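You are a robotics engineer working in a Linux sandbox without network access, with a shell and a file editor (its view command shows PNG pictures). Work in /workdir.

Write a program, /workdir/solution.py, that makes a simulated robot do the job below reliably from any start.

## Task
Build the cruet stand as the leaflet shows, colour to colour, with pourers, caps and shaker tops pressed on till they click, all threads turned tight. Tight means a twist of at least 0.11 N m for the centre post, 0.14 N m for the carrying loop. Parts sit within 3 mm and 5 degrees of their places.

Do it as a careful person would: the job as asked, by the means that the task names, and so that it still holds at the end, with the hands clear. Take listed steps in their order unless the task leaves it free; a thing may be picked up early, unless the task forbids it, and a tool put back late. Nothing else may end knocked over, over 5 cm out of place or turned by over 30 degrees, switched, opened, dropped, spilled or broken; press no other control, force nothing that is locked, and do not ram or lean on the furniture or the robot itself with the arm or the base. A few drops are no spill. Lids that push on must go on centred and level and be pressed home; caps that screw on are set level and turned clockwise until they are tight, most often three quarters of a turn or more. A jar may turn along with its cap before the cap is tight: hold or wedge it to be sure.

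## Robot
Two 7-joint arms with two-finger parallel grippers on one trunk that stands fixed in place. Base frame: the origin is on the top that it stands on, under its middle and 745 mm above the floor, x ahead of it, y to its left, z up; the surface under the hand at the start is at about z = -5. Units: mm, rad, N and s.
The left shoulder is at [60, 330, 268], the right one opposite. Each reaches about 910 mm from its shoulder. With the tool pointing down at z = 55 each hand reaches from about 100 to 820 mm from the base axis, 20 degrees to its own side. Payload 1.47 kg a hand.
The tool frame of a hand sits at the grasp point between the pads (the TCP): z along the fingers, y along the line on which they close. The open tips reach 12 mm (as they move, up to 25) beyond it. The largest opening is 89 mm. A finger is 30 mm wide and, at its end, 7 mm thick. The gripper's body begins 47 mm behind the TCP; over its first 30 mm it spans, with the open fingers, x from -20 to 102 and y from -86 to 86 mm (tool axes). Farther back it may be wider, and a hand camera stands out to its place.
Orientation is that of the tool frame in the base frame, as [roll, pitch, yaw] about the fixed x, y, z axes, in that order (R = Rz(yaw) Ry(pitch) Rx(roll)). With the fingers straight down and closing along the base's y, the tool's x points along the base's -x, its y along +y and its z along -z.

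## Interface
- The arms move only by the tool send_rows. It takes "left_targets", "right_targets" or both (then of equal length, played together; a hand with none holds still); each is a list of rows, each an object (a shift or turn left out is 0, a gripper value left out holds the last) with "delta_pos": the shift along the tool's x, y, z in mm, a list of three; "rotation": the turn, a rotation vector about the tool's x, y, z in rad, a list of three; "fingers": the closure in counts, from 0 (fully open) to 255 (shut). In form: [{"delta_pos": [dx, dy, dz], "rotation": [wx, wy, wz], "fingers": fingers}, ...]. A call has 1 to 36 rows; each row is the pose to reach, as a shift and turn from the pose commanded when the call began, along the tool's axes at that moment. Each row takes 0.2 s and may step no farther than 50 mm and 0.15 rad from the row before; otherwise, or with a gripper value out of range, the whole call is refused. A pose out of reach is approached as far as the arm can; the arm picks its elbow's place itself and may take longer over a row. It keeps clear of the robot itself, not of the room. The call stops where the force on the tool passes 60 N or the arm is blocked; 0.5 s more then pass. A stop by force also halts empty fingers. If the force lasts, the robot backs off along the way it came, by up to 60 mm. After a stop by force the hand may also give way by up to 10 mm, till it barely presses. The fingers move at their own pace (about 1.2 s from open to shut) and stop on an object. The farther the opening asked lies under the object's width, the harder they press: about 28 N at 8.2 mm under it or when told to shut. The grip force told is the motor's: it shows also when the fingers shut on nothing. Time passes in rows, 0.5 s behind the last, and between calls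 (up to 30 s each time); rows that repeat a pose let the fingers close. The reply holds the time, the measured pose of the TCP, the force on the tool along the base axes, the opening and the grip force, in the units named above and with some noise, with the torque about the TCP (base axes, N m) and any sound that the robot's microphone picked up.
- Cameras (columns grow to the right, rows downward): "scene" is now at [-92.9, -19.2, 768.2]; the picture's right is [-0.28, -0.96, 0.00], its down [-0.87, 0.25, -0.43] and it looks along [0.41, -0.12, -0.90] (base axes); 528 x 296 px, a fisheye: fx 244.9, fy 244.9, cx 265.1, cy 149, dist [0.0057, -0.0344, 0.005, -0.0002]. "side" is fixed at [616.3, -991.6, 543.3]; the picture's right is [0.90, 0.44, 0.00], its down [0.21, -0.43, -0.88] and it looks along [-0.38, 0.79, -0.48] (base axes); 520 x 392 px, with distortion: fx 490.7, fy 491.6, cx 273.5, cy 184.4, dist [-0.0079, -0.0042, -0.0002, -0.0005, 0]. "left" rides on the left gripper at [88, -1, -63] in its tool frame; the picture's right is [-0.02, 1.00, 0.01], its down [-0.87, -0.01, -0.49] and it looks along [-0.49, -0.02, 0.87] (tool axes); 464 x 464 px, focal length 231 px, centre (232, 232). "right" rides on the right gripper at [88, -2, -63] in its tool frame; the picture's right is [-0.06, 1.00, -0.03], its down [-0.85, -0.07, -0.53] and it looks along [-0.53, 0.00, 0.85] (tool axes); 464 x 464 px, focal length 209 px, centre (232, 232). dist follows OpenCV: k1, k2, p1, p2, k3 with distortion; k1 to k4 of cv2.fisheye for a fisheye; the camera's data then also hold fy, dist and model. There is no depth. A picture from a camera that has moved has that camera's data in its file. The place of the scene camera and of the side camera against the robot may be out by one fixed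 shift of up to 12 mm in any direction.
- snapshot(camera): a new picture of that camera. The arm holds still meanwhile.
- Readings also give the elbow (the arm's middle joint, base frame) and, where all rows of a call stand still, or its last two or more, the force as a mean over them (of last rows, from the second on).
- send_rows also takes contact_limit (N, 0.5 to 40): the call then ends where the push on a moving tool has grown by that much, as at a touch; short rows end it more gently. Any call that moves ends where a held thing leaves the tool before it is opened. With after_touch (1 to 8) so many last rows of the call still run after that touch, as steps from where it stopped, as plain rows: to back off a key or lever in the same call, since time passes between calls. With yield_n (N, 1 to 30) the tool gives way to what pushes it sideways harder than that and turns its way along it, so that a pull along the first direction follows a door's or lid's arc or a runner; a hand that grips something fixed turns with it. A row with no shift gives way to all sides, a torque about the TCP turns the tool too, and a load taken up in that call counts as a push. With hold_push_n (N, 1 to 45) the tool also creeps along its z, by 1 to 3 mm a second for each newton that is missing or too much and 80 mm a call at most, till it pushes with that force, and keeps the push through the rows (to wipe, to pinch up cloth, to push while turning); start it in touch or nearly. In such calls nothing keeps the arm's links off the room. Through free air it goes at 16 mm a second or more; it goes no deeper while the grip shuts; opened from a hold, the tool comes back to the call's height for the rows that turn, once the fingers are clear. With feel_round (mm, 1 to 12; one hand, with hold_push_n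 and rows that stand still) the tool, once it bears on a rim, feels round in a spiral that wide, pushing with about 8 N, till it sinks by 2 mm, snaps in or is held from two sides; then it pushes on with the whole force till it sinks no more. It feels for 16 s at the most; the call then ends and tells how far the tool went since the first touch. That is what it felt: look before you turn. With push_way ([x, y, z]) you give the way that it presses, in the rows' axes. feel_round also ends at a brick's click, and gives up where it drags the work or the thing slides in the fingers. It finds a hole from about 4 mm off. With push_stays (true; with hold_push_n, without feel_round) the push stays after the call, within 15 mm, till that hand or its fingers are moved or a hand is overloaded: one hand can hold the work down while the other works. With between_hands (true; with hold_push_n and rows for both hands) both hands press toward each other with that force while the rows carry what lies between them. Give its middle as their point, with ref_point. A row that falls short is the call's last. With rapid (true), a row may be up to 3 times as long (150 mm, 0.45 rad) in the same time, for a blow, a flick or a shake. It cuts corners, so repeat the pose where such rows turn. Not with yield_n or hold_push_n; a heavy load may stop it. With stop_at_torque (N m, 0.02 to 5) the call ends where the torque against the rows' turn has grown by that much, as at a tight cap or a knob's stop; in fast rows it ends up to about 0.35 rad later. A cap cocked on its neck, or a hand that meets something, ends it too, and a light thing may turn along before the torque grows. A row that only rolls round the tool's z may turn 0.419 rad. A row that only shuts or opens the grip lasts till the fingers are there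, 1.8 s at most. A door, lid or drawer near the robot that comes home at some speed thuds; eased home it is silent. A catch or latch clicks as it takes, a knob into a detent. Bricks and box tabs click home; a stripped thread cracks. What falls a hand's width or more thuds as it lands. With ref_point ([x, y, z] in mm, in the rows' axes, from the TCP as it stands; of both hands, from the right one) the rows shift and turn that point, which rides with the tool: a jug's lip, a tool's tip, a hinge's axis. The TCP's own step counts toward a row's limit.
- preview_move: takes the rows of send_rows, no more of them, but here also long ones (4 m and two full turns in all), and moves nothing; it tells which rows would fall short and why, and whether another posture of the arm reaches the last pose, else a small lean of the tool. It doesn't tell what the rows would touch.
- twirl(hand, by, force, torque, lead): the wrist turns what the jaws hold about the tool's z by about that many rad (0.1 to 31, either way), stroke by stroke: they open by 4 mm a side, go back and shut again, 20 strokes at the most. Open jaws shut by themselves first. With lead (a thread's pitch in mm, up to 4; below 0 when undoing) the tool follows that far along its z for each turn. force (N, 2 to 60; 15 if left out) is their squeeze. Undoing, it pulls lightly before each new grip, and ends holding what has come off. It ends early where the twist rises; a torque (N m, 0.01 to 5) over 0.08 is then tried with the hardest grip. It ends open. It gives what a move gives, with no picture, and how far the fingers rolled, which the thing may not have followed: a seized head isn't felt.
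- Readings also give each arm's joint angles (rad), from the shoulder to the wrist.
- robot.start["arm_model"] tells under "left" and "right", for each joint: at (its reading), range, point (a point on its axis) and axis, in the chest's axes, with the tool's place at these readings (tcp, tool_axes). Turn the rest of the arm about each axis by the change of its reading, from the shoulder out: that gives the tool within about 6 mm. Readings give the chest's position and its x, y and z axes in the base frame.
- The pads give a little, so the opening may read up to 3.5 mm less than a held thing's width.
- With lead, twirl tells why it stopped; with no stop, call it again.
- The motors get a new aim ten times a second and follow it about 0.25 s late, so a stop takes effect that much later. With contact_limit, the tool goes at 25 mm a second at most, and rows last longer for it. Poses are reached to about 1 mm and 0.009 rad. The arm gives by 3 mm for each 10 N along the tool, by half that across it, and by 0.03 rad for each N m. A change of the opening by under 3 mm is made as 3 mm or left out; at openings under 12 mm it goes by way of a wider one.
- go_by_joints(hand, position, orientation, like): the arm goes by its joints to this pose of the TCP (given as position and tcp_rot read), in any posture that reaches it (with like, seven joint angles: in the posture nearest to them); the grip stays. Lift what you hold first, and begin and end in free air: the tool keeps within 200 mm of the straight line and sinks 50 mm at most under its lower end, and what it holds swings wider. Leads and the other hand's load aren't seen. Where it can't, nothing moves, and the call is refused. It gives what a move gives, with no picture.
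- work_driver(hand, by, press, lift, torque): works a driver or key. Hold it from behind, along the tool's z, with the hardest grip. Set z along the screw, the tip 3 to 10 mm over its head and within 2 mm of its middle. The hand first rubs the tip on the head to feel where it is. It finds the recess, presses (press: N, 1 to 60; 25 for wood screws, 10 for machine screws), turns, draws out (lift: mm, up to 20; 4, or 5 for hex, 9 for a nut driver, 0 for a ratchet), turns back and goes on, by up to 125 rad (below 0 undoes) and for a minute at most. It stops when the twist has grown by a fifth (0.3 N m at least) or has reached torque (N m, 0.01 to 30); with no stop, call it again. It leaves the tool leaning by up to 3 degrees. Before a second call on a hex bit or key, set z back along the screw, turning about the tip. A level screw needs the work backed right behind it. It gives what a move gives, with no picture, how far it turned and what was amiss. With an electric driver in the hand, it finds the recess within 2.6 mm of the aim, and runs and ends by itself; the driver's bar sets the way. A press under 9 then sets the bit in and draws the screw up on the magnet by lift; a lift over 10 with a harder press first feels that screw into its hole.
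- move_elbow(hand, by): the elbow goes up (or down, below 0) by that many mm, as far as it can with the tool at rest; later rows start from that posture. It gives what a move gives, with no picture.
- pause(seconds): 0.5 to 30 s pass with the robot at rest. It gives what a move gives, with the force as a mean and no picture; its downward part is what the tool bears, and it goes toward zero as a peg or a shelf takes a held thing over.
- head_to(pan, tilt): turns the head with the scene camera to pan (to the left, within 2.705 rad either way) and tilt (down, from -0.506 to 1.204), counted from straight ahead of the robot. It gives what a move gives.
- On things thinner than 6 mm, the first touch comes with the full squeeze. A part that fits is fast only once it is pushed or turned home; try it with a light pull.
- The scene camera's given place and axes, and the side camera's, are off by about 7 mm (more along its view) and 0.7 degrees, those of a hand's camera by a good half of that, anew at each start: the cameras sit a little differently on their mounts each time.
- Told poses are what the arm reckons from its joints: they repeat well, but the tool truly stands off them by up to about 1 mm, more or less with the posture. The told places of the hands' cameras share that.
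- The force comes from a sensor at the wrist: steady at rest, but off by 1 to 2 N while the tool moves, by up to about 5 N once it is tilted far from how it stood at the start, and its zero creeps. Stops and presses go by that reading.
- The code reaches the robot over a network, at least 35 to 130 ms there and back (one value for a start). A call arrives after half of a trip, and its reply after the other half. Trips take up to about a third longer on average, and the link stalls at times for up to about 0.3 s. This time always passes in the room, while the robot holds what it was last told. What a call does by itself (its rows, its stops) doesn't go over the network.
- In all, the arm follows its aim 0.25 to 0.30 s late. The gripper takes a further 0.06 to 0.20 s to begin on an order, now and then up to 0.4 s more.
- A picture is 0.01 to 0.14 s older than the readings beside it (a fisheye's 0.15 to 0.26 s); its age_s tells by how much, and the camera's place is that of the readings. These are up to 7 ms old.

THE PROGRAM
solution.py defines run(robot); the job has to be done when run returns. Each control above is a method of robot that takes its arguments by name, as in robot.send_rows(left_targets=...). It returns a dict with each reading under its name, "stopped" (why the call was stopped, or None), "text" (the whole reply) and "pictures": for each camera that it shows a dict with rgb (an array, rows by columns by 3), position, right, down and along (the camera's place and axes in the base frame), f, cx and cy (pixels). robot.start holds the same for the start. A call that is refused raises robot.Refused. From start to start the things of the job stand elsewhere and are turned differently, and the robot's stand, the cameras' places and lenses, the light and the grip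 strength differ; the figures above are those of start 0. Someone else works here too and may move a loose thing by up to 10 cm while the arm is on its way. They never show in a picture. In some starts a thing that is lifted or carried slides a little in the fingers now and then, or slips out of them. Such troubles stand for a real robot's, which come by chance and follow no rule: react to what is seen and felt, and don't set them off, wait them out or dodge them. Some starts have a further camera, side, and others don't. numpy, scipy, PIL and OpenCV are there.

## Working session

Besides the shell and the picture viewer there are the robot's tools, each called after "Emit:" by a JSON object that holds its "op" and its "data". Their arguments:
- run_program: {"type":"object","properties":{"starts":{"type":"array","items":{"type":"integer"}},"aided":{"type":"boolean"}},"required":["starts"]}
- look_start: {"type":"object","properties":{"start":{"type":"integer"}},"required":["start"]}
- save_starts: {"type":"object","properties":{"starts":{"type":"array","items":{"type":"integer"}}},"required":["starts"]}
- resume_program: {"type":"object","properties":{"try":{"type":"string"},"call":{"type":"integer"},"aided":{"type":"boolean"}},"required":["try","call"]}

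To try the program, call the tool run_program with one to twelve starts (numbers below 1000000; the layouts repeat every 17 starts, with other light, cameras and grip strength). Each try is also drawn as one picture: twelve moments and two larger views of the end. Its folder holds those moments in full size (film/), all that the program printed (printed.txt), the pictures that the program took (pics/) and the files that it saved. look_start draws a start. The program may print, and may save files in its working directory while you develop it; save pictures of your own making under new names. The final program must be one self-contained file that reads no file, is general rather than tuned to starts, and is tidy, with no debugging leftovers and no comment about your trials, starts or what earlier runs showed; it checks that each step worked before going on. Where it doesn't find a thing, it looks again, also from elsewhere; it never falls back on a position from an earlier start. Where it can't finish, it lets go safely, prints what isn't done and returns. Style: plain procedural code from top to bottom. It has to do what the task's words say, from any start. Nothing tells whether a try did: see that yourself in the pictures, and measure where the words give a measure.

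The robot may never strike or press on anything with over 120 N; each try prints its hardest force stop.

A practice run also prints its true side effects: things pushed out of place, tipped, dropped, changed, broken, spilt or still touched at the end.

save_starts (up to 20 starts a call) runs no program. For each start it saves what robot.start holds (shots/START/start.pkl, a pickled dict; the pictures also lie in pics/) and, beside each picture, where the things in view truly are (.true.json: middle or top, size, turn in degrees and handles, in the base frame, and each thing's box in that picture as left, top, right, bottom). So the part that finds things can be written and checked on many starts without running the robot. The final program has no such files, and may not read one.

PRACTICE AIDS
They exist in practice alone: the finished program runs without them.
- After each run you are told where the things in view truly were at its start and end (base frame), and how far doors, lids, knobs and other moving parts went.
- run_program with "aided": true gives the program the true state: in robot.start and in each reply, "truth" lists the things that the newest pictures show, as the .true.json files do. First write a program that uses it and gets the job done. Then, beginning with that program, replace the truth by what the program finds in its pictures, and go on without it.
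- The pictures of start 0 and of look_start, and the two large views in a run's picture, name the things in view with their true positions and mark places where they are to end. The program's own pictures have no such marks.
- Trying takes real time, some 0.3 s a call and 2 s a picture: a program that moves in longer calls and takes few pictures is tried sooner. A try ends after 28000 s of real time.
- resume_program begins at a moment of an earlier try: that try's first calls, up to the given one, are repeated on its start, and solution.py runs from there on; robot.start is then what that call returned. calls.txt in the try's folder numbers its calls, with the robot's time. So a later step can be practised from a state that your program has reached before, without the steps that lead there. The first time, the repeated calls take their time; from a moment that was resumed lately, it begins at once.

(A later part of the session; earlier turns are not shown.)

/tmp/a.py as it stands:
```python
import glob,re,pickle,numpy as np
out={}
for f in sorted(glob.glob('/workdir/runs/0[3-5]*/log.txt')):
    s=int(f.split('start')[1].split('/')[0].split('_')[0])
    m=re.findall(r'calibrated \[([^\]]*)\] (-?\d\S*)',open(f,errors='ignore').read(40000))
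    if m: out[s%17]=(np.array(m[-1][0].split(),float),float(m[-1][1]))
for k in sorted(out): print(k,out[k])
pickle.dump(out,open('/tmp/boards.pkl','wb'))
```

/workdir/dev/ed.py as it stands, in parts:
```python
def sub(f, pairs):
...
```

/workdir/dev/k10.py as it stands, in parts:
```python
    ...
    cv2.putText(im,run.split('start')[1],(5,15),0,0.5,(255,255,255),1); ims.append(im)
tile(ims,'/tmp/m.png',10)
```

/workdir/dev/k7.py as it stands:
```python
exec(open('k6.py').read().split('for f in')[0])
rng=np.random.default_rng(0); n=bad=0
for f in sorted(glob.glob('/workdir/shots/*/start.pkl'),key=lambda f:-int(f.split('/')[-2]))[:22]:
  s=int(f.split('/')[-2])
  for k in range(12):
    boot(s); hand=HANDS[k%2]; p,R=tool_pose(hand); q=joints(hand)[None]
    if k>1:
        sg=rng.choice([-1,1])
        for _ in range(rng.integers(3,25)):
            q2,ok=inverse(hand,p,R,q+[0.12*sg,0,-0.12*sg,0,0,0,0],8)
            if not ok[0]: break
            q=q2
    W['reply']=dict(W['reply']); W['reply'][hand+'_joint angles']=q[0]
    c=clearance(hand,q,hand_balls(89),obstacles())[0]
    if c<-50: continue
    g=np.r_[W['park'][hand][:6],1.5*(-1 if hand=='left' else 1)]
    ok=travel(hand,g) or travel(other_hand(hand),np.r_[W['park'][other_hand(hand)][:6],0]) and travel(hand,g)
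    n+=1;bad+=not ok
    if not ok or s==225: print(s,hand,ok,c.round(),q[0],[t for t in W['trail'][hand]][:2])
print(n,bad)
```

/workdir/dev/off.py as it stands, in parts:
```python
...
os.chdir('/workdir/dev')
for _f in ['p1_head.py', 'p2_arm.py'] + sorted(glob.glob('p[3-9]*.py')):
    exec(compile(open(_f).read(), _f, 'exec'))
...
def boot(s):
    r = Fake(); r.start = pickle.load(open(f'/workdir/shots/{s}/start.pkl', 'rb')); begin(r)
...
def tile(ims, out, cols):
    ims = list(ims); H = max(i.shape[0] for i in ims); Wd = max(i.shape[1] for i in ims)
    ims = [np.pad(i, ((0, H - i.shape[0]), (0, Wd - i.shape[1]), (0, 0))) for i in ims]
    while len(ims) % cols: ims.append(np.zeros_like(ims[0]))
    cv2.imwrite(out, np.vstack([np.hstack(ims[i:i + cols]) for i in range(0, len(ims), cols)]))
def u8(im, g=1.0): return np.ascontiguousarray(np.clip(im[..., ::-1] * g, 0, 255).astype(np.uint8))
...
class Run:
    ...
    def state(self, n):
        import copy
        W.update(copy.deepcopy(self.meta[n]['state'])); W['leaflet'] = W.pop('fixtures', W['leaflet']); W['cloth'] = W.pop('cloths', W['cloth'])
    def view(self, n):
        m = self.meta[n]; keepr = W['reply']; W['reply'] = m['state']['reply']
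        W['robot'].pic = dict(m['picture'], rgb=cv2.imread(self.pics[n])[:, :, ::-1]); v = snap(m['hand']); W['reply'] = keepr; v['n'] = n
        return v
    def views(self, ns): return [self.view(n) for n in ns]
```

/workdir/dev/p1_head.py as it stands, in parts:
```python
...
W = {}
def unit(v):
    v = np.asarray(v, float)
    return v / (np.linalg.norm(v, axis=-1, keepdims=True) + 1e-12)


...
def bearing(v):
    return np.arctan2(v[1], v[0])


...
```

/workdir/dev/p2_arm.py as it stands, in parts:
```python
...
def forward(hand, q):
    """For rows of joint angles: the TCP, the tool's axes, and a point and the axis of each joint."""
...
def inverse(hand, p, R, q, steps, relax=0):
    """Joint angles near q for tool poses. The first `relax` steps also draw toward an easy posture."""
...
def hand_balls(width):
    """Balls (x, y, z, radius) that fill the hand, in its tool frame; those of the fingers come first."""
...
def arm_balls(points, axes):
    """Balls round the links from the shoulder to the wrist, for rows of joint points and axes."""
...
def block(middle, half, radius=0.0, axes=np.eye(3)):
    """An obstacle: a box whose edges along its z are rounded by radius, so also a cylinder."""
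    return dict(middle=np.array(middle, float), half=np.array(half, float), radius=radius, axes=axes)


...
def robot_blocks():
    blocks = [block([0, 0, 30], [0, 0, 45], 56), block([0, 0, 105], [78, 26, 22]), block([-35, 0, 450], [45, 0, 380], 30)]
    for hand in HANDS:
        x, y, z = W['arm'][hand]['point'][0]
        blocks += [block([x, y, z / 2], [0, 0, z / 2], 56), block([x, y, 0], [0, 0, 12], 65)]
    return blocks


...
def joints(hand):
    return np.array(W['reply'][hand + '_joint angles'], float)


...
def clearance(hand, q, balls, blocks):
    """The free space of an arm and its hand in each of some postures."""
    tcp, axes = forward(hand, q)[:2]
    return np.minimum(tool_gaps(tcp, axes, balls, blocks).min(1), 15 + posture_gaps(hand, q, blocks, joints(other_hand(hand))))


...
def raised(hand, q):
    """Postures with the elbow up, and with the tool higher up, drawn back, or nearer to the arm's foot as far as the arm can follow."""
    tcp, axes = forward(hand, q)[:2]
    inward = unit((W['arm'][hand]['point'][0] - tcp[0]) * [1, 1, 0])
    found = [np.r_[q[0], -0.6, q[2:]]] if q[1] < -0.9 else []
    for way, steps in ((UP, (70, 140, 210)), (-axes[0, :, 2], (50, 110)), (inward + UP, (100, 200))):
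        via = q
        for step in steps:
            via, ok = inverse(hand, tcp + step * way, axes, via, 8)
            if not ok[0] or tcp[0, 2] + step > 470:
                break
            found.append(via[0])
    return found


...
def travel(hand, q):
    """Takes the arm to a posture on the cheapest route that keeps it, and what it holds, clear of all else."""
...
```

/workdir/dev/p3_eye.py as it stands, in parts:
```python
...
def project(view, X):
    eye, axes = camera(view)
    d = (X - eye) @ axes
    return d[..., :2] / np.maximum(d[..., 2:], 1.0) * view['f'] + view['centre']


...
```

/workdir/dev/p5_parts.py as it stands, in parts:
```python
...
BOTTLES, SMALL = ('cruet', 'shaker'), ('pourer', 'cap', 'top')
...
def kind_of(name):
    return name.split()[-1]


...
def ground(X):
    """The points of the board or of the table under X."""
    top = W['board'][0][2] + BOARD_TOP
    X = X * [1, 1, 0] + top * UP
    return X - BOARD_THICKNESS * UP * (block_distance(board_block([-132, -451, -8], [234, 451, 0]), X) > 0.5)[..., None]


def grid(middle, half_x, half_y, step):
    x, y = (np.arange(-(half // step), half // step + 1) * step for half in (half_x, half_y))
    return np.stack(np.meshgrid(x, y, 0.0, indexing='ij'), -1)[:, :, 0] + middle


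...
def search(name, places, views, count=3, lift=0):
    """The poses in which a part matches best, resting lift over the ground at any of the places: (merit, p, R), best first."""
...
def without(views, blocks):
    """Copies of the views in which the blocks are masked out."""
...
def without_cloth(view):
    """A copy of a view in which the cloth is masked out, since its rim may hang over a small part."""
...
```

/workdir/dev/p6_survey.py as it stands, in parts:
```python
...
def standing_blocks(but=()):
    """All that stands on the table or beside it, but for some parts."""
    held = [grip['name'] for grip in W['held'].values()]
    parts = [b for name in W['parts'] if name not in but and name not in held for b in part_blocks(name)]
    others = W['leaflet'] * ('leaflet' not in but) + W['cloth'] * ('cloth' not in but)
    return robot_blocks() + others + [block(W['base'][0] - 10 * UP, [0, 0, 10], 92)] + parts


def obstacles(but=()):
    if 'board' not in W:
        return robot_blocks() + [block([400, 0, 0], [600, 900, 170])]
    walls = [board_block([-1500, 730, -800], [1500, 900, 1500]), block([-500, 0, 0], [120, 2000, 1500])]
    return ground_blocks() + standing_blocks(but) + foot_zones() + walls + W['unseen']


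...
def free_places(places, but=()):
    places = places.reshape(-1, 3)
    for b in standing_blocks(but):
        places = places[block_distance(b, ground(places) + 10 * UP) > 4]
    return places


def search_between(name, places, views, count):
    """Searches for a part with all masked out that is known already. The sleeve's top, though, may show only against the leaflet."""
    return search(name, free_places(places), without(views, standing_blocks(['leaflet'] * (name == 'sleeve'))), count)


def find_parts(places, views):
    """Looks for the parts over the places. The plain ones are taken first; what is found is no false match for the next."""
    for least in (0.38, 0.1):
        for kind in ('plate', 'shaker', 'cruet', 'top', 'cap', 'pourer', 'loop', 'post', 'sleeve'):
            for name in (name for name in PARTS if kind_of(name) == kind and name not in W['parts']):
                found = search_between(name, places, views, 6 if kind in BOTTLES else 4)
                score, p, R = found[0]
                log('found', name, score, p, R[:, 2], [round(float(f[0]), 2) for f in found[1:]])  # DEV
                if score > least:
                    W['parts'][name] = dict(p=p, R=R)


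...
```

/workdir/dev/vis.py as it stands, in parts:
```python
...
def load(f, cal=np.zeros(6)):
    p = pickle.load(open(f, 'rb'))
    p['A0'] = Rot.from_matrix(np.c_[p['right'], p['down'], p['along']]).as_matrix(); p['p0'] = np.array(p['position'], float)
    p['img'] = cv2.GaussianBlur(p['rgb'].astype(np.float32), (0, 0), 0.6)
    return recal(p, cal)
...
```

```bash
cd /workdir/dev; cat ed.py; cat > /tmp/e.py <<'E'
from ed import sub
sub('p6_survey.py','''        return robot_blocks() + [block([400, 0, 0], [600, 900, 170])]
''','''        return robot_blocks() + [block([400, 0, 0], [600, 900, 170]), block([0, 650, 0], [1500, 100, 1500])]
''')
sub('p2_arm.py','''    found = [np.r_[q[0], -0.6, q[2:]]] if q[1] < -0.9 else []
''','''    found = list(inverse(hand, tcp, axes, np.r_[q[0], -0.5, q[2:]], 8)[0]) if q[1] < -0.9 else []
''')
E
python - < /tmp/e.py; time python k7.py; python k6.py | tail -22
```

```text
def sub(f, pairs):
    s=open(f).read()
    for a,b in pairs:
        if isinstance(a,tuple):
            i=s.index(a[0]); j=s.index(a[1],i) if a[1] else len(s); s=s[:i]+b+s[j:]
        else:
            assert s.count(a)==1,(f,a,s.count(a)); s=s.replace(a,b)
    open(f,'w').write(s)
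225 left True -17.0 [-1.66 -1.38  0.69  2.12  0.84  2.15  2.19] [array([-1.66, -0.6 ,  0.69,  2.12,  0.84,  2.15,  2.19]), array([-1.66, -1.38,  0.69,  2.12,  0.84,  2.15,  2.19])]
225 right True 40.0 [ 0.61 -0.18  0.08  2.02  0.02  1.29 -2.46] [array([ 0.61, -0.18,  0.08,  2.02,  0.02,  1.29, -2.46])]
225 left True -49.0 [-1.42 -1.19  0.73  2.15  0.73  1.95  2.37] [array([-0.  , -0.56, -0.  ,  1.91, -0.  ,  1.8 ,  0.43]), array([-1.42, -1.19,  0.73,  2.15,  0.73,  1.95,  2.37])]
225 right True 40.0 [ 2.04 -0.49 -1.1   2.   -0.44  1.39 -2.07] [array([ 2.04, -0.49, -1.1 ,  2.  , -0.44,  1.39, -2.07])]
225 left True 9.0 [-1.06 -0.93  0.69  2.2   0.54  1.72  2.63] [array([-1.06, -0.93,  0.69,  2.2 ,  0.54,  1.72,  2.63])]
225 right True 40.0 [ 0.12 -0.21  0.52  2.02  0.11  1.3  -2.54] [array([ 0.12, -0.21,  0.52,  2.02,  0.11,  1.3 , -2.54])]
225 left True 40.0 [-0.47 -0.67  0.4   2.23  0.24  1.54  2.99] [array([-0.47, -0.67,  0.4 ,  2.23,  0.24,  1.54,  2.99])]
225 right True 30.0 [-0.72 -0.57  1.13  2.    0.52  1.43 -2.88] [array([-0.72, -0.57,  1.13,  2.  ,  0.52,  1.43, -2.88])]
225 left True -1.0 [-1.72 -1.43  0.67  2.11  0.87  2.21  2.14] [array([-1.72, -0.6 ,  0.67,  2.11,  0.87,  2.21,  2.14]), array([-1.8 , -1.15,  0.59,  1.72,  0.78,  2.33,  2.2 ])]
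225 right True 40.0 [ 2.17 -0.63 -1.15  1.99 -0.57  1.46 -1.96] [array([ 2.17, -0.63, -1.15,  1.99, -0.57,  1.46, -1.96])]
225 left True 40.0 [-0.47 -0.67  0.4   2.23  0.24  1.54  2.99] [array([-0.47, -0.67,  0.4 ,  2.23,  0.24,  1.54,  2.99])]
225 right True 40.0 [ 2.07 -0.52 -1.12  2.   -0.47  1.41 -2.04] [array([ 2.07, -0.52, -1.12,  2.  , -0.47,  1.41, -2.04])]
264 0
225 [(1, -17), (1, 40)] [-1.66 -1.38  0.69  2.12  0.84  2.15  2.19] [ 0.61 -0.18  0.08  2.02  0.02  1.29 -2.46]
300 [(1, 40), (1, 40)] [-1.41 -0.2   1.14  1.93  0.19  1.3   2.81] [ 0.52  0.15  0.19  1.61 -0.03  1.38 -2.43]
301 [(1, 40), (1, 40)] [-1.15 -0.37  0.89  2.08  0.3   1.32  2.77] [ 0.41  0.07  0.23  1.89 -0.02  1.18 -2.5 ]
302 [(1, 40), (1, 40)] [-1.5  -0.26 -0.04  1.97 -0.01  1.43  1.6 ] [ 0.76  0.05  0.07  1.83 -0.    1.27 -2.3 ]
303 [(1, 40), (1, 40)] [-0.85 -0.51  0.6   2.2   0.29  1.39  2.78] [ 0.64 -0.11  0.09  2.01  0.01  1.24 -2.42]
304 [(1, 40), (1, 40)] [ 0.81 -0.18 -0.34  2.17 -0.07  1.14 -2.63] [ 1.07 -0.55 -0.43  2.23 -0.22  1.42 -2.41]
305 [(1, 40), (1, 40)] [ 0.66 -0.4  -0.41  2.27 -0.16  1.24 -2.81] [ 0.61 -0.2   0.07  1.98  0.01  1.36 -2.47]
306 [(1, 40), (1, 40)] [ 0.73 -0.58 -0.4   2.25 -0.21  1.43 -2.72] [ 0.71 -0.23 -0.04  2.11 -0.01  1.26 -2.47]
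307 [(1, 40), (1, 40)] [-1.07 -0.36  0.55  2.08  0.19  1.38  2.55] [ 0.61  0.03  0.22  1.74 -0.01  1.37 -2.31]
308 [(1, 40), (1, 40)] [-0.97 -0.56  0.31  2.19  0.17  1.49  2.42] [ 0.75  0.34  0.07  1.56 -0.03  1.25 -2.32]
309 [(1, 40), (1, 40)] [ 0.77 -0.41 -0.17  2.2  -0.07  1.35 -2.52] [ 1.16 -0.26 -0.66  2.15 -0.17  1.2  -2.56]
310 [(1, 40), (1, 40)] [ 0.78 -0.59 -0.44  2.29 -0.24  1.4  -2.69] [ 0.67 -0.22  0.    2.02 -0.01  1.33 -2.47]
311 [(1, 40), (1, 40)] [-0.93 -0.63  0.46  2.29  0.27  1.44  2.56] [ 0.32  0.38  0.38  1.48 -0.14  1.31 -2.43]
312 [(1, 40), (1, 40)] [ 0.58 -0.15  0.12  2.02  0.02  1.27 -2.44] [-1.23 -0.31  0.85  2.1   0.25  1.26  2.66]
313 [(1, 40), (1, 40)] [-1.04 -0.36  0.53  2.17  0.19  1.29  2.56] [ 0.45  0.13  0.24  1.77 -0.03  1.25 -2.44]
314 [(1, 40), (1, 40)] [ 0.23  0.38  0.46  1.47 -0.17  1.33 -2.44] [-1.35 -0.26  0.    1.95  0.    1.45  1.79]
315 [(1, 40), (1, 40)] [ 0.82 -0.21 -0.36  2.18 -0.08  1.16 -2.63] [ 1.07 -0.57 -0.42  2.2  -0.22  1.47 -2.41]
316 [(1, 40), (1, 40)] [ 0.77 -0.39 -0.16  2.08 -0.06  1.45 -2.52] [ 1.15 -0.38 -0.65  2.13 -0.23  1.32 -2.55]
317 [(1, 40), (1, 40)] [-0.69 -0.53  0.36  2.24  0.18  1.41  2.74] [ 0.12  0.32  0.54  1.61 -0.17  1.26 -2.45]
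318 [(1, 40), (1, 40)] [ 0.54 -0.54 -0.26  2.29 -0.14  1.38 -2.8 ] [ 0.62 -0.14  0.09  2.    0.01  1.28 -2.44]Traceback (most recent call last):
  File "<stdin>", line 2, in <module>
TypeError: sub() takes 2 positional arguments but 3 were given

real	0m20.:00s
user	0m20.628s
sys	0m0.283s
```

```bash
cd /workdir/dev; cat > /tmp/e.py <<'E'
from ed import sub
sub('p6_survey.py',[('''        return robot_blocks() + [block([400, 0, 0], [600, 900, 170])]
''','''        return robot_blocks() + [block([400, 0, 0], [600, 900, 170]), block([0, 650, 0], [1500, 100, 1500])]
''')])
sub('p2_arm.py',[('''    found = [np.r_[q[0], -0.6, q[2:]]] if q[1] < -0.9 else []
''','''    found = list(inverse(hand, tcp, axes, np.r_[q[0], -0.3, q[2:]], 8)[0]) if q[1] < -0.9 else []
''')])
E
python - < /tmp/e.py; time python k7.py | cut -c1-250; python k6.py | head -3;  python - < /tmp/a.py >/dev/null; cat > /tmp/a2.py <<'E'
exec(open('off.py').read())
boot(225)
q0=joints('left'); q=np.r_[W['park']['left'][:6],-1.5]
def fake(hand,qq):
    print('swing',hand,qq)
    way=np.linspace(joints(hand),qq,6); tcp,ax,pts,axes=forward(hand,way)
    for k in range(6): print('   ',tcp[k],pts[k,3],pts[k,5], clearance(hand,way[k:k+1],hand_balls(89),obstacles()))
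    W['reply']=dict(W['reply']); W['reply'][hand+'_joint angles']=qq
    return True
swing_to=fake
print(travel('left',q))
E
python - < /tmp/a2.py
```

```text
315 left False -40.0 [ 1.9  -0.73 -1.17  2.14 -0.68  1.4  -2.14] []
315 left False -25.0 [ 1.84 -0.64 -1.15  2.15 -0.6   1.34 -2.21] []
225 left False -17.0 [-1.66 -1.38  0.69  2.12  0.84  2.15  2.19] []
225 right True 40.0 [ 0.61 -0.18  0.08  2.02  0.02  1.29 -2.46] [array([ 0.61, -0.18,  0.08,  2.02,  0.02,  1.29, -2.46])]
225 left True -49.0 [-1.42 -1.19  0.73  2.15  0.73  1.95  2.37] [array([-0.  , -0.56, -0.  ,  1.91, -0.  ,  1.8 ,  0.43]), array([-1.42, -1.19,  0.73,  2.15,  0.73,  1.95,  2.37])]
225 right True 40.0 [ 2.04 -0.49 -1.1   2.   -0.44  1.39 -2.07] [array([ 2.04, -0.49, -1.1 ,  2.  , -0.44,  1.39, -2.07])]
225 left True 9.0 [-1.06 -0.93  0.69  2.2   0.54  1.72  2.63] [array([-1.06, -0.93,  0.69,  2.2 ,  0.54,  1.72,  2.63])]
225 right True 40.0 [ 0.12 -0.21  0.52  2.02  0.11  1.3  -2.54] [array([ 0.12, -0.21,  0.52,  2.02,  0.11,  1.3 , -2.54])]
225 left True 40.0 [-0.47 -0.67  0.4   2.23  0.24  1.54  2.99] [array([-0.47, -0.67,  0.4 ,  2.23,  0.24,  1.54,  2.99])]
225 right True 30.0 [-0.72 -0.57  1.13  2.    0.52  1.43 -2.88] [array([-0.72, -0.57,  1.13,  2.  ,  0.52,  1.43, -2.88])]
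225 left False -1.0 [-1.72 -1.43  0.67  2.11  0.87  2.21  2.14] []
225 right True 40.0 [ 2.17 -0.63 -1.15  1.99 -0.57  1.46 -1.96] [array([ 2.17, -0.63, -1.15,  1.99, -0.57,  1.46, -1.96])]
225 left True 40.0 [-0.47 -0.67  0.4   2.23  0.24  1.54  2.99] [array([-0.47, -0.67,  0.4 ,  2.23,  0.24,  1.54,  2.99])]
225 right True 40.0 [ 2.07 -0.52 -1.12  2.   -0.47  1.41 -2.04] [array([ 2.07, -0.52, -1.12,  2.  , -0.47,  1.41, -2.04])]
244 4
[-149. -153. -148. -142. -135. -127. -121. -120. -131. -143. -135. -122. -112. -103. -124. -104.  -76.  -65.  -53.  -38.  -21.   -2.   19.   40.   40.   40.   40.   40.   40.   40.]
[[  40.   40.   40.  -64. -144.   40.  -14.  -87. -164.]
 [  40.   40.   40.  -64. -145.   40.  -11.  -83. -168.]
no route left [-1.66 -1.38  0.69  2.12  0.84  2.15  2.19] [-0.   -0.56 -0.    1.91 -0.    1.8  -1.5 ]
False
real	0m21.950s
user	0m21.556s
sys	0m0.255s
```

```bash
cd /workdir/dev; cat > /tmp/e.py <<'E'
from ed import sub
sub('p2_arm.py',[('''    found = list(inverse(hand, tcp, axes, np.r_[q[0], -0.3, q[2:]], 8)[0]) if q[1] < -0.9 else []
''','''    found = [np.r_[q[0], q[1] + by, q[2:]] for by in (0.3, 0.55) if q[1] + by < 0]
''')])
E
python - < /tmp/e.py; time python k7.py | cut -c1-250 | grep -v True; python k6.py | head -3;  python - < /tmp/a2.py; python k6.py | grep -v "^ *\[" | cut -c1-150 | grep -v "(1, 40), (1, 40)"
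```

```text
244 0
[-149. -153. -148. -142. -135. -127. -121. -120. -131. -143. -135. -122. -112. -103. -124. -104.  -76.  -65.  -53.  -38.  -21.   -2.   19.   40.   40.   40.   40.   40.   40.   40.]
[[  40.   40.   40.  -64. -144.   40.  -14.  -87. -164.]
 [  40.   40.   40.  -64. -145.   40.  -11.  -83. -168.]
swing left [-1.66 -0.83  0.69  2.12  0.84  2.15  2.19]
    [357.32 293.37 346.77] [116.73  53.77 362.85] [313.29 231.27 593.51] [-17.35]
    [356.55 302.36 353.09] [115.7   65.83 393.03] [310.19 267.6  604.72] [-13.01]
    [355.73 311.98 358.38] [114.4   81.12 421.7 ] [307.01 304.94 611.86] [-6.14]
    [354.87 322.13 362.58] [112.83  99.46 448.52] [303.77 342.82 614.84] [3.81]
    [353.97 332.68 365.64] [111.03 120.61 473.15] [300.53 380.81 613.63] [17.16]
    [353.04 343.49 367.51] [109.   144.34 495.31] [297.32 418.44 608.25] [21.03]
swing left [-0.   -0.56 -0.    1.91 -0.    1.8  -1.5 ]
    [353.04 343.49 367.51] [109.   144.34 495.31] [297.32 418.44 608.25] [21.03]
    [328.65 321.9  391.19] [ 43.99 154.83 508.08] [281.66 377.91 638.84] [23.71]
    [310.7  316.35 411.79] [ -8.97 186.07 519.29] [263.81 354.38 662.86] [40.]
    [305.16 321.01 428.53] [-43.92 231.19 528.94] [252.38 343.68 680.27] [40.]
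    [314.95 328.29 441.12] [-58.16 281.96 537.07] [252.24 338.4  691.38] [40.]
    [339.62 330.14 450.  ] [-52.36 330.1  543.78] [263.77 330.14 696.79] [40.]
True
30 [(0, -148), (1, 40)] [-1.5  -0.26 -0.04  1.97 -0.01  1.43  1.6 ] [ 0.7   0.25  0.06  1.64 -0.02  1.25 -2.38]
225 [(1, -17), (1, 40)] [-1.66 -1.38  0.69  2.12  0.84  2.15  2.19] [ 0.61 -0.18  0.08  2.02  0.02  1.29 -2.46]
302 [(0, -148), (1, 40)] [-1.5  -0.26 -0.04  1.97 -0.01  1.43  1.6 ] [ 0.76  0.05  0.07  1.83 -0.    1.27 -2.3 ]
305 [(1, 31), (1, 40)] [ 0.66 -0.4  -0.41  2.27 -0.16  1.24 -2.81] [ 0.61 -0.2   0.07  1.98  0.01  1.36 -2.47]
306 [(1, 0), (1, 40)] [ 0.73 -0.58 -0.4   2.25 -0.21  1.43 -2.72] [ 0.71 -0.23 -0.04  2.11 -0.01  1.26 -2.47]
307 [(1, -27), (1, 40)] [-1.07 -0.36  0.55  2.08  0.19  1.38  2.55] [ 0.61  0.03  0.22  1.74 -0.01  1.37 -2.31]
308 [(1, -36), (1, 40)] [-0.97 -0.56  0.31  2.19  0.17  1.49  2.42] [ 0.75  0.34  0.07  1.56 -0.03  1.25 -2.32]
310 [(1, -7), (1, 40)] [ 0.78 -0.59 -0.44  2.29 -0.24  1.4  -2.69] [ 0.67 -0.22  0.    2.02 -0.01  1.33 -2.47]
311 [(1, 34), (1, 40)] [-0.93 -0.63  0.46  2.29  0.27  1.44  2.56] [ 0.32  0.38  0.38  1.48 -0.14  1.31 -2.43]
313 [(1, -30), (1, 40)] [-1.04 -0.36  0.53  2.17  0.19  1.29  2.56] [ 0.45  0.13  0.24  1.77 -0.03  1.25 -2.44]
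318 [(1, 23), (1, 40)] [ 0.54 -0.54 -0.26  2.29 -0.14  1.38 -2.8 ] [ 0.62 -0.14  0.09  2.    0.01  1.28 -2.44]
real	0m21.487s
user	0m21.078s
sys	0m0.319s
```

```bash
cd /workdir/dev; cat > /tmp/e.py <<'E'
from ed import sub
sub('p6_survey.py',[('''        return robot_blocks() + [block([400, 0, 0], [600, 900, 170]), block([0, 650, 0], [1500, 100, 1500])]
''','''        wall = block([0, max(650, W['robot'].start['left_position'][1] + 280), 0], [1500, 100, 1500])
        return robot_blocks() + [block([400, 0, 0], [600, 900, 170]), wall]
''')])
sub('p2_arm.py',[('''for by in (0.3, 0.55) if q[1] + by < 0]''','''for by in (0.3, 0.55) if q[1] < -0.9]''')])
E
python - < /tmp/e.py; time python k7.py | cut -c1-250 | grep -v True;  python - < /tmp/a2.py | tail -1; python k6.py | grep -v "^ *\[" | cut -c1-150 | grep -v "(1, 40), (1, 40)"
```

```text
315 left False -40.0 [ 1.9  -0.73 -1.17  2.14 -0.68  1.4  -2.14] []
315 left False -25.0 [ 1.84 -0.64 -1.15  2.15 -0.6   1.34 -2.21] []
250 2
True
31 [(0, -20), (1, 40)] [ 1.5  -0.42 -1.39  1.99 -0.43  1.26 -2.88] [ 0.54 -0.09 -0.02  2.01 -0.    1.23 -2.62]
225 [(1, -17), (1, 40)] [-1.66 -1.38  0.69  2.12  0.84  2.15  2.19] [ 0.61 -0.18  0.08  2.02  0.02  1.29 -2.46]
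305 [(1, 31), (1, 40)] [ 0.66 -0.4  -0.41  2.27 -0.16  1.24 -2.81] [ 0.61 -0.2   0.07  1.98  0.01  1.36 -2.47]
306 [(1, 0), (1, 40)] [ 0.73 -0.58 -0.4   2.25 -0.21  1.43 -2.72] [ 0.71 -0.23 -0.04  2.11 -0.01  1.26 -2.47]
310 [(1, -7), (1, 40)] [ 0.78 -0.59 -0.44  2.29 -0.24  1.4  -2.69] [ 0.67 -0.22  0.    2.02 -0.01  1.33 -2.47]
318 [(1, 23), (1, 40)] [ 0.54 -0.54 -0.26  2.29 -0.14  1.38 -2.8 ] [ 0.62 -0.14  0.09  2.    0.01  1.28 -2.44]
real	0m21.374s
user	0m21.019s
sys	0m0.304s
```

```bash
cd /workdir/runs; for s in 203 220 237 254 271 288; do echo "# $s"; grep -a "found black pourer\|measured black pourer\|again black pourer" 055_start$s/log.txt | cut -c1-200 | head -9; done; grep -a -i "pourer" ../shots/16/pics/000_scene.true.json | head -3; python -c "
import json
for c in ('scene','side','right'):
  try: d=json.load(open('/workdir/shots/16/pics/000_%s.true.json'%c))
  except Exception as e: print(e); continue
  for t in (d if isinstance(d,list) else d['things']):
    if 'pourer' in str(t) or 'cloth' in str(t): print(t)
"
```

```text
# 203
[72.8 216] found black pourer 0.26 [382.67 282.46  11.07] [-0.34 -0.78  0.53] [0.22, 0.22, 0.2]
[72.8 273] found black pourer 0.26 [382.67 282.46  11.07] [-0.34 -0.78  0.53] [0.22, 0.22, 0.2]
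[882.0 1105] measured black pourer 0.0 0.04 0.0 [371.35 268.48  16.61] [-0.16  0.9  -0.41] [-8.58 11.14 -8.56] [113, 114]
[892.9 1113] again black pourer 0.4 0.13 [237.02 306.29   3.27]
[892.9 1113] again black pourer 0.4 0.13 [254.42 304.49   3.27]
[892.9 1113] again black pourer 0.4 0.11 [289.82 301.49   3.27]
[907.9 1128] again black pourer 1.0 0.28 [ 200.39 -798.43   10.45]
[916.1 1145] measured black pourer 0.0 0.04 0.0 [ 205.58 -769.91   10.2 ] [ 0.82  0.57 -0.08] [13.75 22.54 -1.52] [123, 124, 125]
[916.1 1145] again black pourer 1.0 0.28 [ 141.59 -783.43   10.45]
# 220
[71.2 177] found black pourer 0.2 [ 191.06 -683.72   11.22] [-0.19  0.98  0.  ] [0.16, 0.14, 0.13]
[71.2 259] found black pourer 0.2 [ 191.06 -683.72   11.22] [-0.19  0.98  0.  ] [0.16, 0.14, 0.13]
[909.3 1166] measured black pourer 0.0 0.39 0.0 [ 199.37 -667.52   11.19] [-0.86 -0.5  -0.02] [-1.76 -6.08 -0.33] [115, 116, 117]
[958.3 1222] measured black pourer 0.0 0.53 0.0 [ 183.78 -641.46   11.09] [-0.87 -0.48 -0.06] [-0.32  0.17 -0.25] [120, 121, 122]
[995.4 1264] measured black pourer 0.0 0.43 0.0 [324.44 156.22  20.02] [-0.96 -0.26 -0.07] [-0.93  1.4  -0.53] [125, 126]
# 237
[78.0 219] found black pourer 0.24 [  -9.74 -275.12    3.9 ] [0.85 0.   0.53] [0.23, 0.21, 0.2]
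[78.0 274] found black pourer 0.24 [  -9.74 -275.12    3.9 ] [0.85 0.   0.53] [0.23, 0.2, 0.15]
[982.8 1237] measured black pourer 0.0 0.27 0.0 [  20.3  -291.47   21.19] [-0.64  0.68 -0.36] [ 7.79 -6.14  3.86] [119, 120]
[997.2 1251] again black pourer 0.4 0.31 [  77.58 -275.19   10.82]
[1010.6 1266] measured black pourer 0.0 0.06 0.0 [  94.21 -288.91    8.08] [-0.85  0.53  0.07] [-10.27 -10.72  -1.66] [124, 125]
[1010.6 1266] again black pourer 0.4 0.23 [  -9.59 -354.79    3.64]
[1035.6 1287] measured black pourer 0.0 0.17 0.0 [  -9.17 -350.92   15.47] [-0.46  0.82 -0.35] [-3.99  3.67 -1.38] [126, 127]
[1035.6 1287] again black pourer 0.4 0.2 [ 117.34 -266.08    3.64]
[1051.3 1301] again black pourer 1.0 0.24 [ 156.81 -872.41   18.71]
# 254
[78.2 201] found black pourer 0.31 [ 116.83 -756.77    3.81] [0.85 0.   0.53] [0.27, 0.22, 0.19]
[78.2 273] found black pourer 0.31 [ 116.83 -756.77    3.81] [0.85 0.   0.53] [0.27, 0.22, 0.19]
[903.9 1121] measured black pourer 0.0 0.04 0.0 [ 146.69 -749.01    6.41] [-0.8  -0.42  0.43] [5.16 1.44 1.02] [113, 114, 115]
[917.0 1130] again black pourer 0.4 0.18 [ 182.95 -768.23   11.07]
[917.0 1130] again black pourer 0.4 0.13 [  97.22 -759.91   11.07]
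[917.0 1130] again black pourer 0.4 0.1 [ 155.33 -780.77   -1.23]
[929.4 1141] again black pourer 1.0 0.35 [ 114.01 -879.09    3.89]
[934.7 1154] measured black pourer 0.0 0.17 0.0 [  68.42 -872.57    2.43] [ 0.64 -0.42  0.64] [-34.88 -12.41   0.17] [124, 125]
[934.7 1154] again black pourer 1.0 0.33 [ 109.7  -854.76   18.97]
# 271
[74.0 194] found black pourer 0.26 [ 289.64 -769.73   -1.71] [0. 0. 1.] [0.26, 0.23, 0.22]
[74.0 268] found black pourer 0.26 [ 289.64 -769.73   -1.71] [0. 0. 1.] [0.26, 0.23, 0.23]
[884.1 1123] measured black pourer 0.0 0.14 0.0 [ 286.49 -772.41    2.76] [ 0.27 -0.79  0.55] [  0.89 -14.6   -2.36] [118, 119, 120]
[899.4 1133] again black pourer 0.4 0.25 [ 235.67 -772.78   11.19]
[906.0 1144] measured black pourer 0.0 0.07 0.0 [ 253.77 -759.79    1.36] [ 0.18 -0.8   0.56] [22.09 15.86 -1.36] [124, 125, 126]
[906.0 1144] again black pourer 0.4 0.23 [ 287.84 -773.33   -1.11]
[916.9 1162] measured black pourer 0.0 0.11 0.0 [ 286.59 -773.51    2.95] [ 0.29 -0.76  0.58] [  3.06 -11.58  -2.19] [127, 128, 129]
[916.9 1162] again black pourer 0.4 0.22 [ 218.27 -770.98   11.19]
[928.0 1179] measured black pourer 0.0 0.15 0.0 [ 178.88 -745.01   12.88] [ 0.89 -0.46  0.  ] [-24.83  34.04   1.71] [130, 131, 132]
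# 288
[72.2 188] found black pourer 0.48 [ 193.98 -655.82   10.12] [-0.93 -0.38  0.  ] [0.28, 0.27, 0.25]
[918.5 1203] measured black pourer 0.0 0.4 0.0 [ 193.23 -656.26    8.99] [-0.91 -0.41  0.03] [-0.53 -0.93 -0.66] [118, 119, 120]
[944.4 1234] measured black pourer 0.0 0.38 0.0 [ 193.58 -656.62    9.43] [-0.93 -0.37  0.03] [0.1  0.23 0.39] [121, 122, 123]
[985.1 1278] again black pourer 0.4 0.18 [ 516.42 -196.71    3.17]
[985.1 1278] again black pourer 0.4 0.17 [ 527.2  -217.47   10.35]
[985.1 1278] again black pourer 0.4 0.16 [ 518.07 -216.39   18.24]
[1001.2 1292] again black pourer 1.0 0.16 [  91.87 -867.09    3.17]
[1001.2 1292] again black pourer 1.0 0.15 [ 173.98 -790.56    3.17]
[1001.2 1292] again black pourer 1.0 0.15 [ 123.5  -864.72   10.35]
{"time_s": 0.0, "things": [{"name": "ring plate", "centre": [461.0, 69.0, 20.0], "size": [171.0, 153.0, 12.0], "yaw": 46.0, "tilt": 0, "foot_top_z": [14.0, 26.0], "box": [180, 86, 223, 126]}, {"name": "wooden sleeve", "centre": [311.0, -376.0, 51.0], "size": [24.0, 23.0, 89.0], "yaw": 161.0, "tilt": 0, "foot_top_z": [6.0, 96.0], "box": [325, 92, 338, 113]}, {"name": "soy cruet", "centre": [465.0, -487.0, 57.0], "size": [40.0, 40.0, 102.0], "yaw": 105.0, "tilt": 0, "foot_top_z": [6.0, 108.0], "box": [334, 53, 349, 77]}, {"name": "vinegar cruet", "centre": [315.0, -526.0, 57.0], "size": [40.0, 40.0, 102.0], "yaw": -11.0, "tilt": 0, "foot_top_z": [6.0, 108.0], "box": [357, 81, 376, 105]}, {"name": "chilli cruet", "centre": [354.0, 260.0, 57.0], "size": [40.0, 40.0, 102.0], "yaw": 112.0, "tilt": 0, "foot_top_z": [6.0, 108.0], "box": [142, 129, 162, 150]}, {"name": "sesame cruet", "centre": [317.0, 189.0, 57.0], "size": [40.0, 40.0, 102.0], "yaw": 104.0, "tilt": 0, "foot_top_z": [6.0, 108.0], "box": [162, 132, 182, 154]}, {"name":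 "pepper shaker", "centre": [440.0, -427.0, 45.0], "size": [40.0, 40.0, 78.0], "yaw": -27.0, "tilt": 0, "foot_top_z": [6.0, 84.0], "box": [323, 64, 337, 85]}, {"name": "spice shaker", "centre": [380.0, -485.0, 45.0], "size": [40.0, 40.0, 78.0], "yaw": 44.0, "tilt": 0, "foot_top_z": [6.0, 84.0], "box": [341, 73, 358, 93]}, {"name": "centre post", "centre": [344.0, -9.0, 78.0], "size": [28.0, 27.0, 143.0], "yaw": 82.0, "tilt": 0, "foot_top_z": [6.0, 149.0], "box": [220, 104, 232, 131]}, {"name": "carrying loop", "centre": [455.0, -220.0, 15.0], "size": [45.0, 26.0, 57.0], "yaw": 63.0, "tilt": 104, "foot_top_z": [-4.0, 34.0], "box": [272, 82, 282, 95]}, {"name": "black spout cap", "centre": [165.0, 233.0, 7.0], "size": [19.0, 19.0, 23.0], "yaw": 102.0, "tilt": 90, "foot_top_z": [-4.0, 19.0], "box": [166, 189, 175, 198]}, {"name": "blue pourer", "centre": [180.0, 51.0, 19.0], "size": [25.0, 25.0, 39.0], "yaw": -97.0, "tilt": 90, "foot_top_z": [6.0, 31.0], "box": [215, 170, 228, 178]}, {"name": "blue spout cap", "centre": [70.0, -571.0, 7.0], "size": [19.0, 19.0, 23.0], "yaw": 97.0, "tilt": 88, "foot_top_z": [-5.0, 20.0]}, {"name": "red pourer", "centre": [125.0, -522.0, 19.0], "size": [25.0, 25.0, 39.0], "yaw": 140.0, "tilt": 90, "foot_top_z": [6.0, 31.0]}, {"name": "red spout cap", "centre": [246.0, -390.0, 16.0], "size": [19.0, 19.0, 23.0], "yaw": -106.0, "tilt": 90, "foot_top_z": [6.0, 25.0]}, {"name": "yellow pourer", "centre": [121.0, 78.0, 11.0], "size": [25.0, 25.0, 39.0], "yaw": 136.0, "tilt": 90, "foot_top_z": [-2.0, 23.0], "box": [213, 188, 222, 200]}]}
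{'name': 'blue pourer', 'centre': [180.0, 51.0, 19.0], 'size': [25.0, 25.0, 39.0], 'yaw': -97.0, 'tilt': 90, 'foot_top_z': [6.0, 31.0], 'box': [215, 170, 228, 178]}
{'name': 'red pourer', 'centre': [125.0, -522.0, 19.0], 'size': [25.0, 25.0, 39.0], 'yaw': 140.0, 'tilt': 90, 'foot_top_z': [6.0, 31.0]}
{'name': 'yellow pourer', 'centre': [121.0, 78.0, 11.0], 'size': [25.0, 25.0, 39.0], 'yaw': 136.0, 'tilt': 90, 'foot_top_z': [-2.0, 23.0], 'box': [213, 188, 222, 200]}
{'name': 'blue pourer', 'centre': [180.0, 51.0, 19.0], 'size': [25.0, 25.0, 39.0], 'yaw': -97.0, 'tilt': 90, 'foot_top_z': [6.0, 31.0], 'box': [224, 203, 233, 211]}
{'name': 'red pourer', 'centre': [125.0, -522.0, 19.0], 'size': [25.0, 25.0, 39.0], 'yaw': 140.0, 'tilt': 90, 'foot_top_z': [6.0, 31.0], 'box': [183, 264, 200, 278]}
{'name': 'yellow pourer', 'centre': [121.0, 78.0, 11.0], 'size': [25.0, 25.0, 39.0], 'yaw': 136.0, 'tilt': 90, 'foot_top_z': [-2.0, 23.0], 'box': [205, 204, 216, 212]}
{'name': 'blue pourer', 'centre': [180.0, 51.0, 19.0], 'size': [25.0, 25.0, 39.0], 'yaw': -97.0, 'tilt': 90, 'foot_top_z': [6.0, 31.0]}
{'name': 'red pourer', 'centre': [125.0, -522.0, 19.0], 'size': [25.0, 25.0, 39.0], 'yaw': 140.0, 'tilt': 90, 'foot_top_z': [6.0, 31.0]}
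{'name': 'yellow pourer', 'centre': [121.0, 78.0, 11.0], 'size': [25.0, 25.0, 39.0], 'yaw': 136.0, 'tilt': 90, 'foot_top_z': [-2.0, 23.0]}
```

```bash
cd /workdir/dev; cat > /tmp/e.py <<'E'
from ed import sub
sub('p6_survey.py',[('''        wall = block([0, max(650, W['robot'].start['left_position'][1] + 280), 0], [1500, 100, 1500])
''','''        # Till the board is found, the wall on the left may be anywhere beyond the arm as it stood at first.
        middles, radii = arm_balls(*forward('left', W['robot'].start['left_joint angles'])[2:])
        wall = block([0, max(650, (middles[0, :, 1] + radii).max() + 130), 0], [1500, 100, 1500])
''')])
E
python - < /tmp/e.py;  python - < /tmp/a2.py | tail -1; python k6.py | grep -v "^ *\[" | cut -c1-150 | grep -v "(1, 40), (1, 40)"
cat > /tmp/a.py <<'E'
exec(open('off.py').read())
ims=[]
X=np.array([180,-662,11.])
for s in (203,237,254,271):
    r=Run('055_start%d'%s); row=[]
    for n in range(1,min(len(r.meta),135)):
        r.state(n)
        if 'board' not in W: continue
        m=r.meta[n]; pic=m['picture']
        d=X-np.array(pic['position']); z=d@np.array(pic['along'])
        if z<=0 or np.linalg.norm(d)>420: continue
        u=d@np.array(pic['right'])/z*pic['f']+232; v_=d@np.array(pic['down'])/z*pic['f']+232
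        if not(20<u<444 and 20<v_<444): continue
        if 28<n<112: continue
        v=r.view(n); px=project(v,X); sc=np.linalg.norm(d)/150
        M=np.array([[sc,0,80-px[0]*sc],[0,sc,80-px[1]*sc]])
        im=cv2.warpAffine(u8(v['rgb'],1.5),M,(160,160),flags=cv2.INTER_CUBIC); im=np.ascontiguousarray(im[::-1,::-1])
        cv2.putText(im,'%d:%d b%d e%d'%(s,n,np.degrees(bearing(-d)),np.degrees(np.arcsin(-unit(d)[2]))),(2,12),0,0.42,(0,0,255),1); row.append(im)
    row=row[:20]; ims+=row+[np.zeros((160,160,3),np.uint8)]*((-len(row))%10)
tile(ims,'/tmp/m.png',10)
E
python - < /tmp/a.py
```

```text
True
225 [(1, -17), (1, 40)] [-1.66 -1.38  0.69  2.12  0.84  2.15  2.19] [ 0.61 -0.18  0.08  2.02  0.02  1.29 -2.46]
302 [(1, -69), (1, 40)] [-1.5  -0.26 -0.04  1.97 -0.01  1.43  1.6 ] [ 0.76  0.05  0.07  1.83 -0.    1.27 -2.3 ]
307 [(1, -3), (1, 40)] [-1.07 -0.36  0.55  2.08  0.19  1.38  2.55] [ 0.61  0.03  0.22  1.74 -0.01  1.37 -2.31]
308 [(1, -16), (1, 40)] [-0.97 -0.56  0.31  2.19  0.17  1.49  2.42] [ 0.75  0.34  0.07  1.56 -0.03  1.25 -2.32]
311 [(1, 34), (1, 40)] [-0.93 -0.63  0.46  2.29  0.27  1.44  2.56] [ 0.32  0.38  0.38  1.48 -0.14  1.31 -2.43]
313 [(1, -3), (1, 40)] [-1.04 -0.36  0.53  2.17  0.19  1.29  2.56] [ 0.45  0.13  0.24  1.77 -0.03  1.25 -2.44]
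```

View /tmp/m.png

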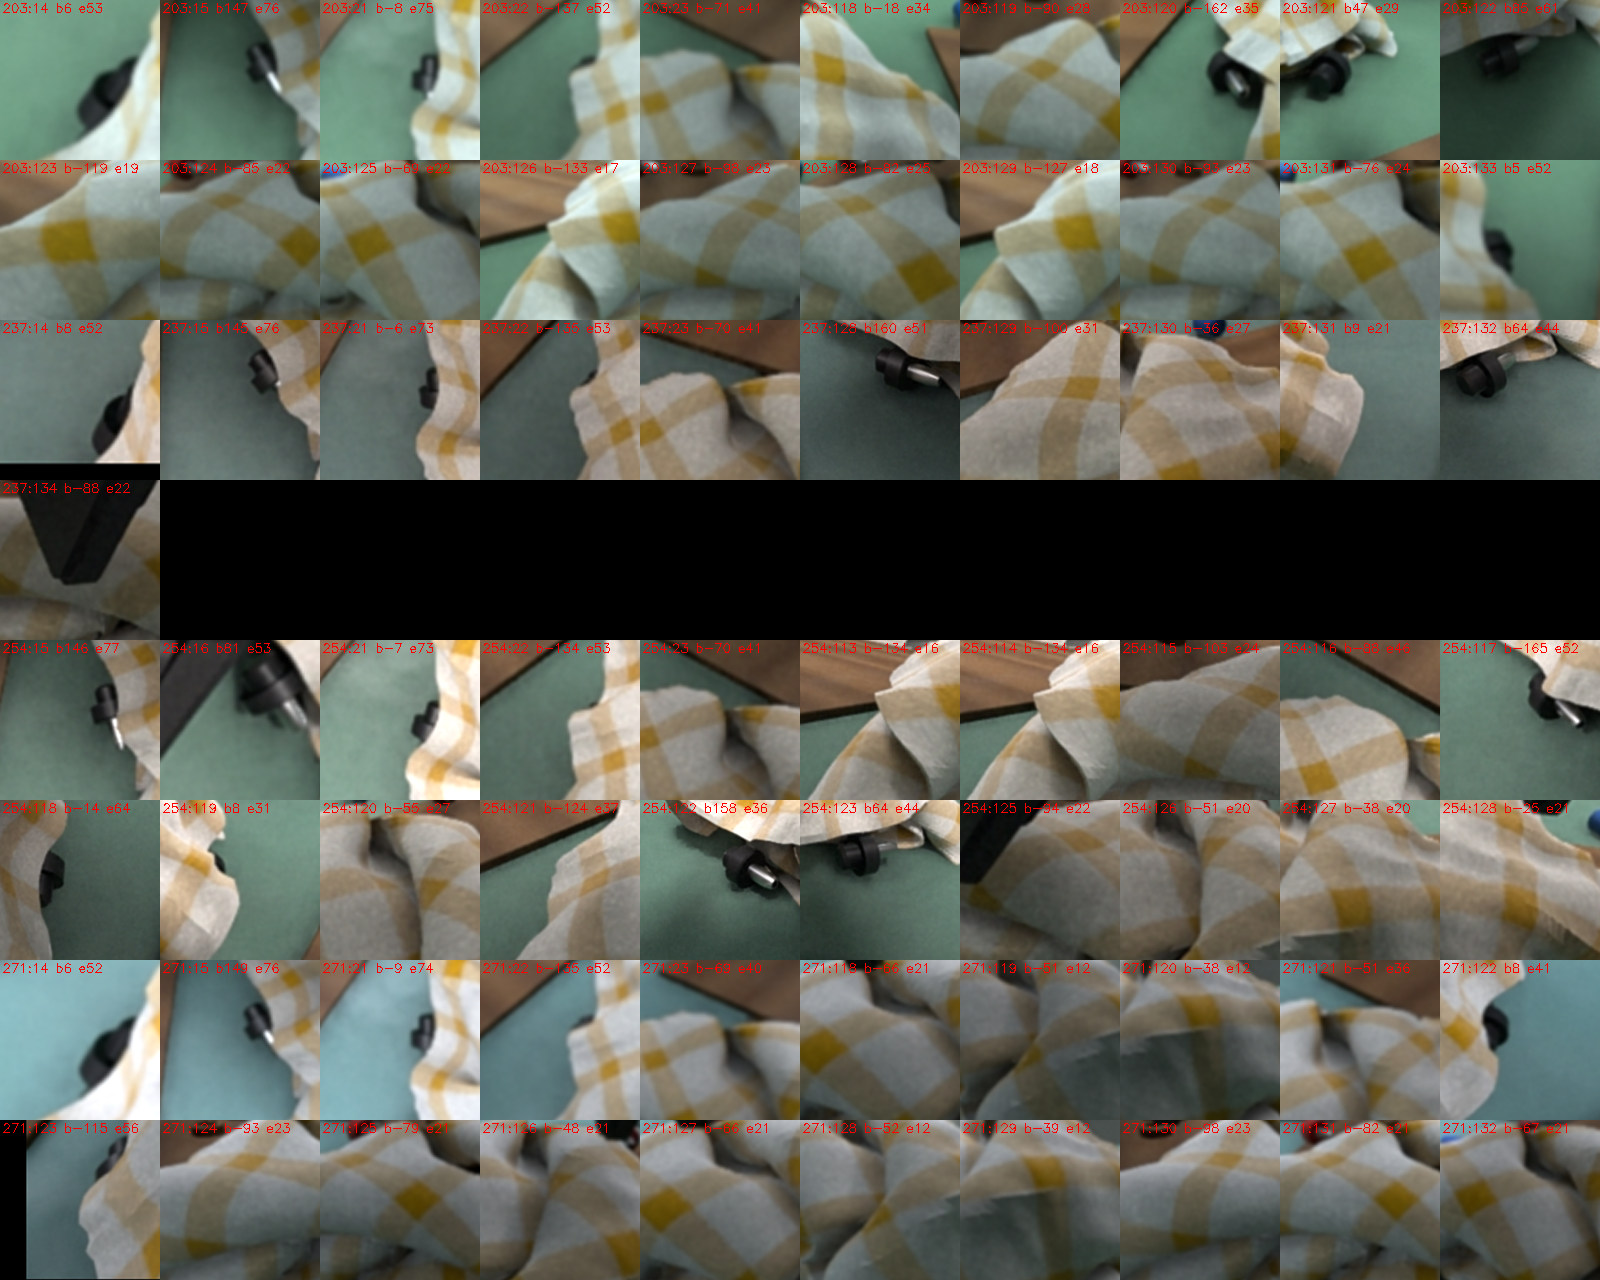

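```bash
cd /workdir/dev; cat > /tmp/e.py <<'E'
from ed import sub
sub('p6_survey.py',[(('def search_between','def find_parts'),'''def search_between(name, places, views, count):
    """Searches for a part with all masked out that is known already.

    The sleeve's top, though, may show only against the leaflet, and a small part may lie under the cloth's rim."""
    but = ['cloth'] * (kind_of(name) in SMALL)
    return search(name, free_places(places, but), without(views, standing_blocks(but + ['leaflet'] * (name == 'sleeve'))), count)


''')])
E
python - < /tmp/e.py; grep -a "snap\|again" ../runs/055_start271/log.txt | awk '/again black pourer 1.0/{print p; exit} /snap/{p=$0}'
cat > /tmp/a.py <<'E'
exec(open('off.py').read())
def log(*a): pass
ims=[]
for s,n0 in ((203,118),(237,128),(254,119),(271,133)):
    r=Run('055_start%d'%s); r.state(n0+4); views=r.views(range(n0,n0+5)); W['parts'].pop('black pourer',None)
    spot=ground(W['cloth'][0]['middle'])
    for sc,p,R in search_between('black pourer',grid(spot,150,150,3),views,6): print(s,round(sc,2),p+15*R[:,2],R[:,2])
    for v in views:
        m=without_cloth(v); im=u8(v['rgb'],1.3); im[m['clear']<0.5]//=3; ims.append(cv2.resize(im[::-1,::-1],(320,320)))
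tile(ims,'/tmp/m.png',5)
E
python - < /tmp/a.py
```

```text
[947.8 1192]    snap 137 right
203 0.43 [ 190.27 -677.69   10.45] [-0.88 -0.48  0.  ]
203 0.33 [ 189.67 -677.09   11.35] [-0.6  -0.65 -0.47]
203 0.29 [ 196.87 -675.29   11.25] [0.61 0.59 0.53]
203 0.26 [ 277.27 -771.89   11.25] [0.67 0.52 0.53]
203 0.19 [ 286.27 -716.09   11.35] [ 0.88  0.   -0.47]
203 0.18 [ 174.07 -765.89   11.25] [-0.74  0.4   0.53]
237 0.41 [ 192.65 -682.78   10.82] [-0.82 -0.57  0.  ]
237 0.27 [ 300.65 -788.98   11.62] [-0.78  0.32  0.53]
237 0.24 [ 144.05 -868.78   11.72] [-0.85  0.24 -0.47]
237 0.24 [ 144.05 -868.78   11.62] [0.54 0.65 0.53]
237 0.24 [ 191.45 -681.58   11.72] [-0.52 -0.71 -0.47]
237 0.2 [ 146.45 -867.58   10.82] [0.72 0.7  0.  ]
254 0.42 [ 186.16 -681.63   11.07] [-0.96 -0.27  0.  ]
254 0.36 [ 182.56 -708.63   11.97] [ 0.22 -0.86 -0.47]
254 0.28 [ 200.56 -695.43   11.97] [ 0.22  0.86 -0.47]
254 0.25 [ 186.76 -684.63   11.87] [ 0.21 -0.82  0.53]
254 0.24 [ 192.16 -681.63   11.97] [-0.82 -0.33 -0.47]
254 0.21 [ 172.96 -695.43   11.87] [-0.34  0.78  0.53]
271 0.61 [ 190.35 -677.97   11.19] [-0.88 -0.48  0.  ]
271 0.45 [ 187.35 -679.17   11.99] [-0.84 -0.14  0.53]
271 0.44 [ 192.75 -676.77   12.09] [-0.78 -0.42 -0.47]
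271 0.25 [ 139.95 -700.17   11.99] [0.67 0.52 0.53]
271 0.23 [ 247.35 -766.17   11.99] [-0.57  0.62  0.53]
271 0.23 [ 246.75 -762.57   12.09] [ 0.84 -0.29 -0.47]
```

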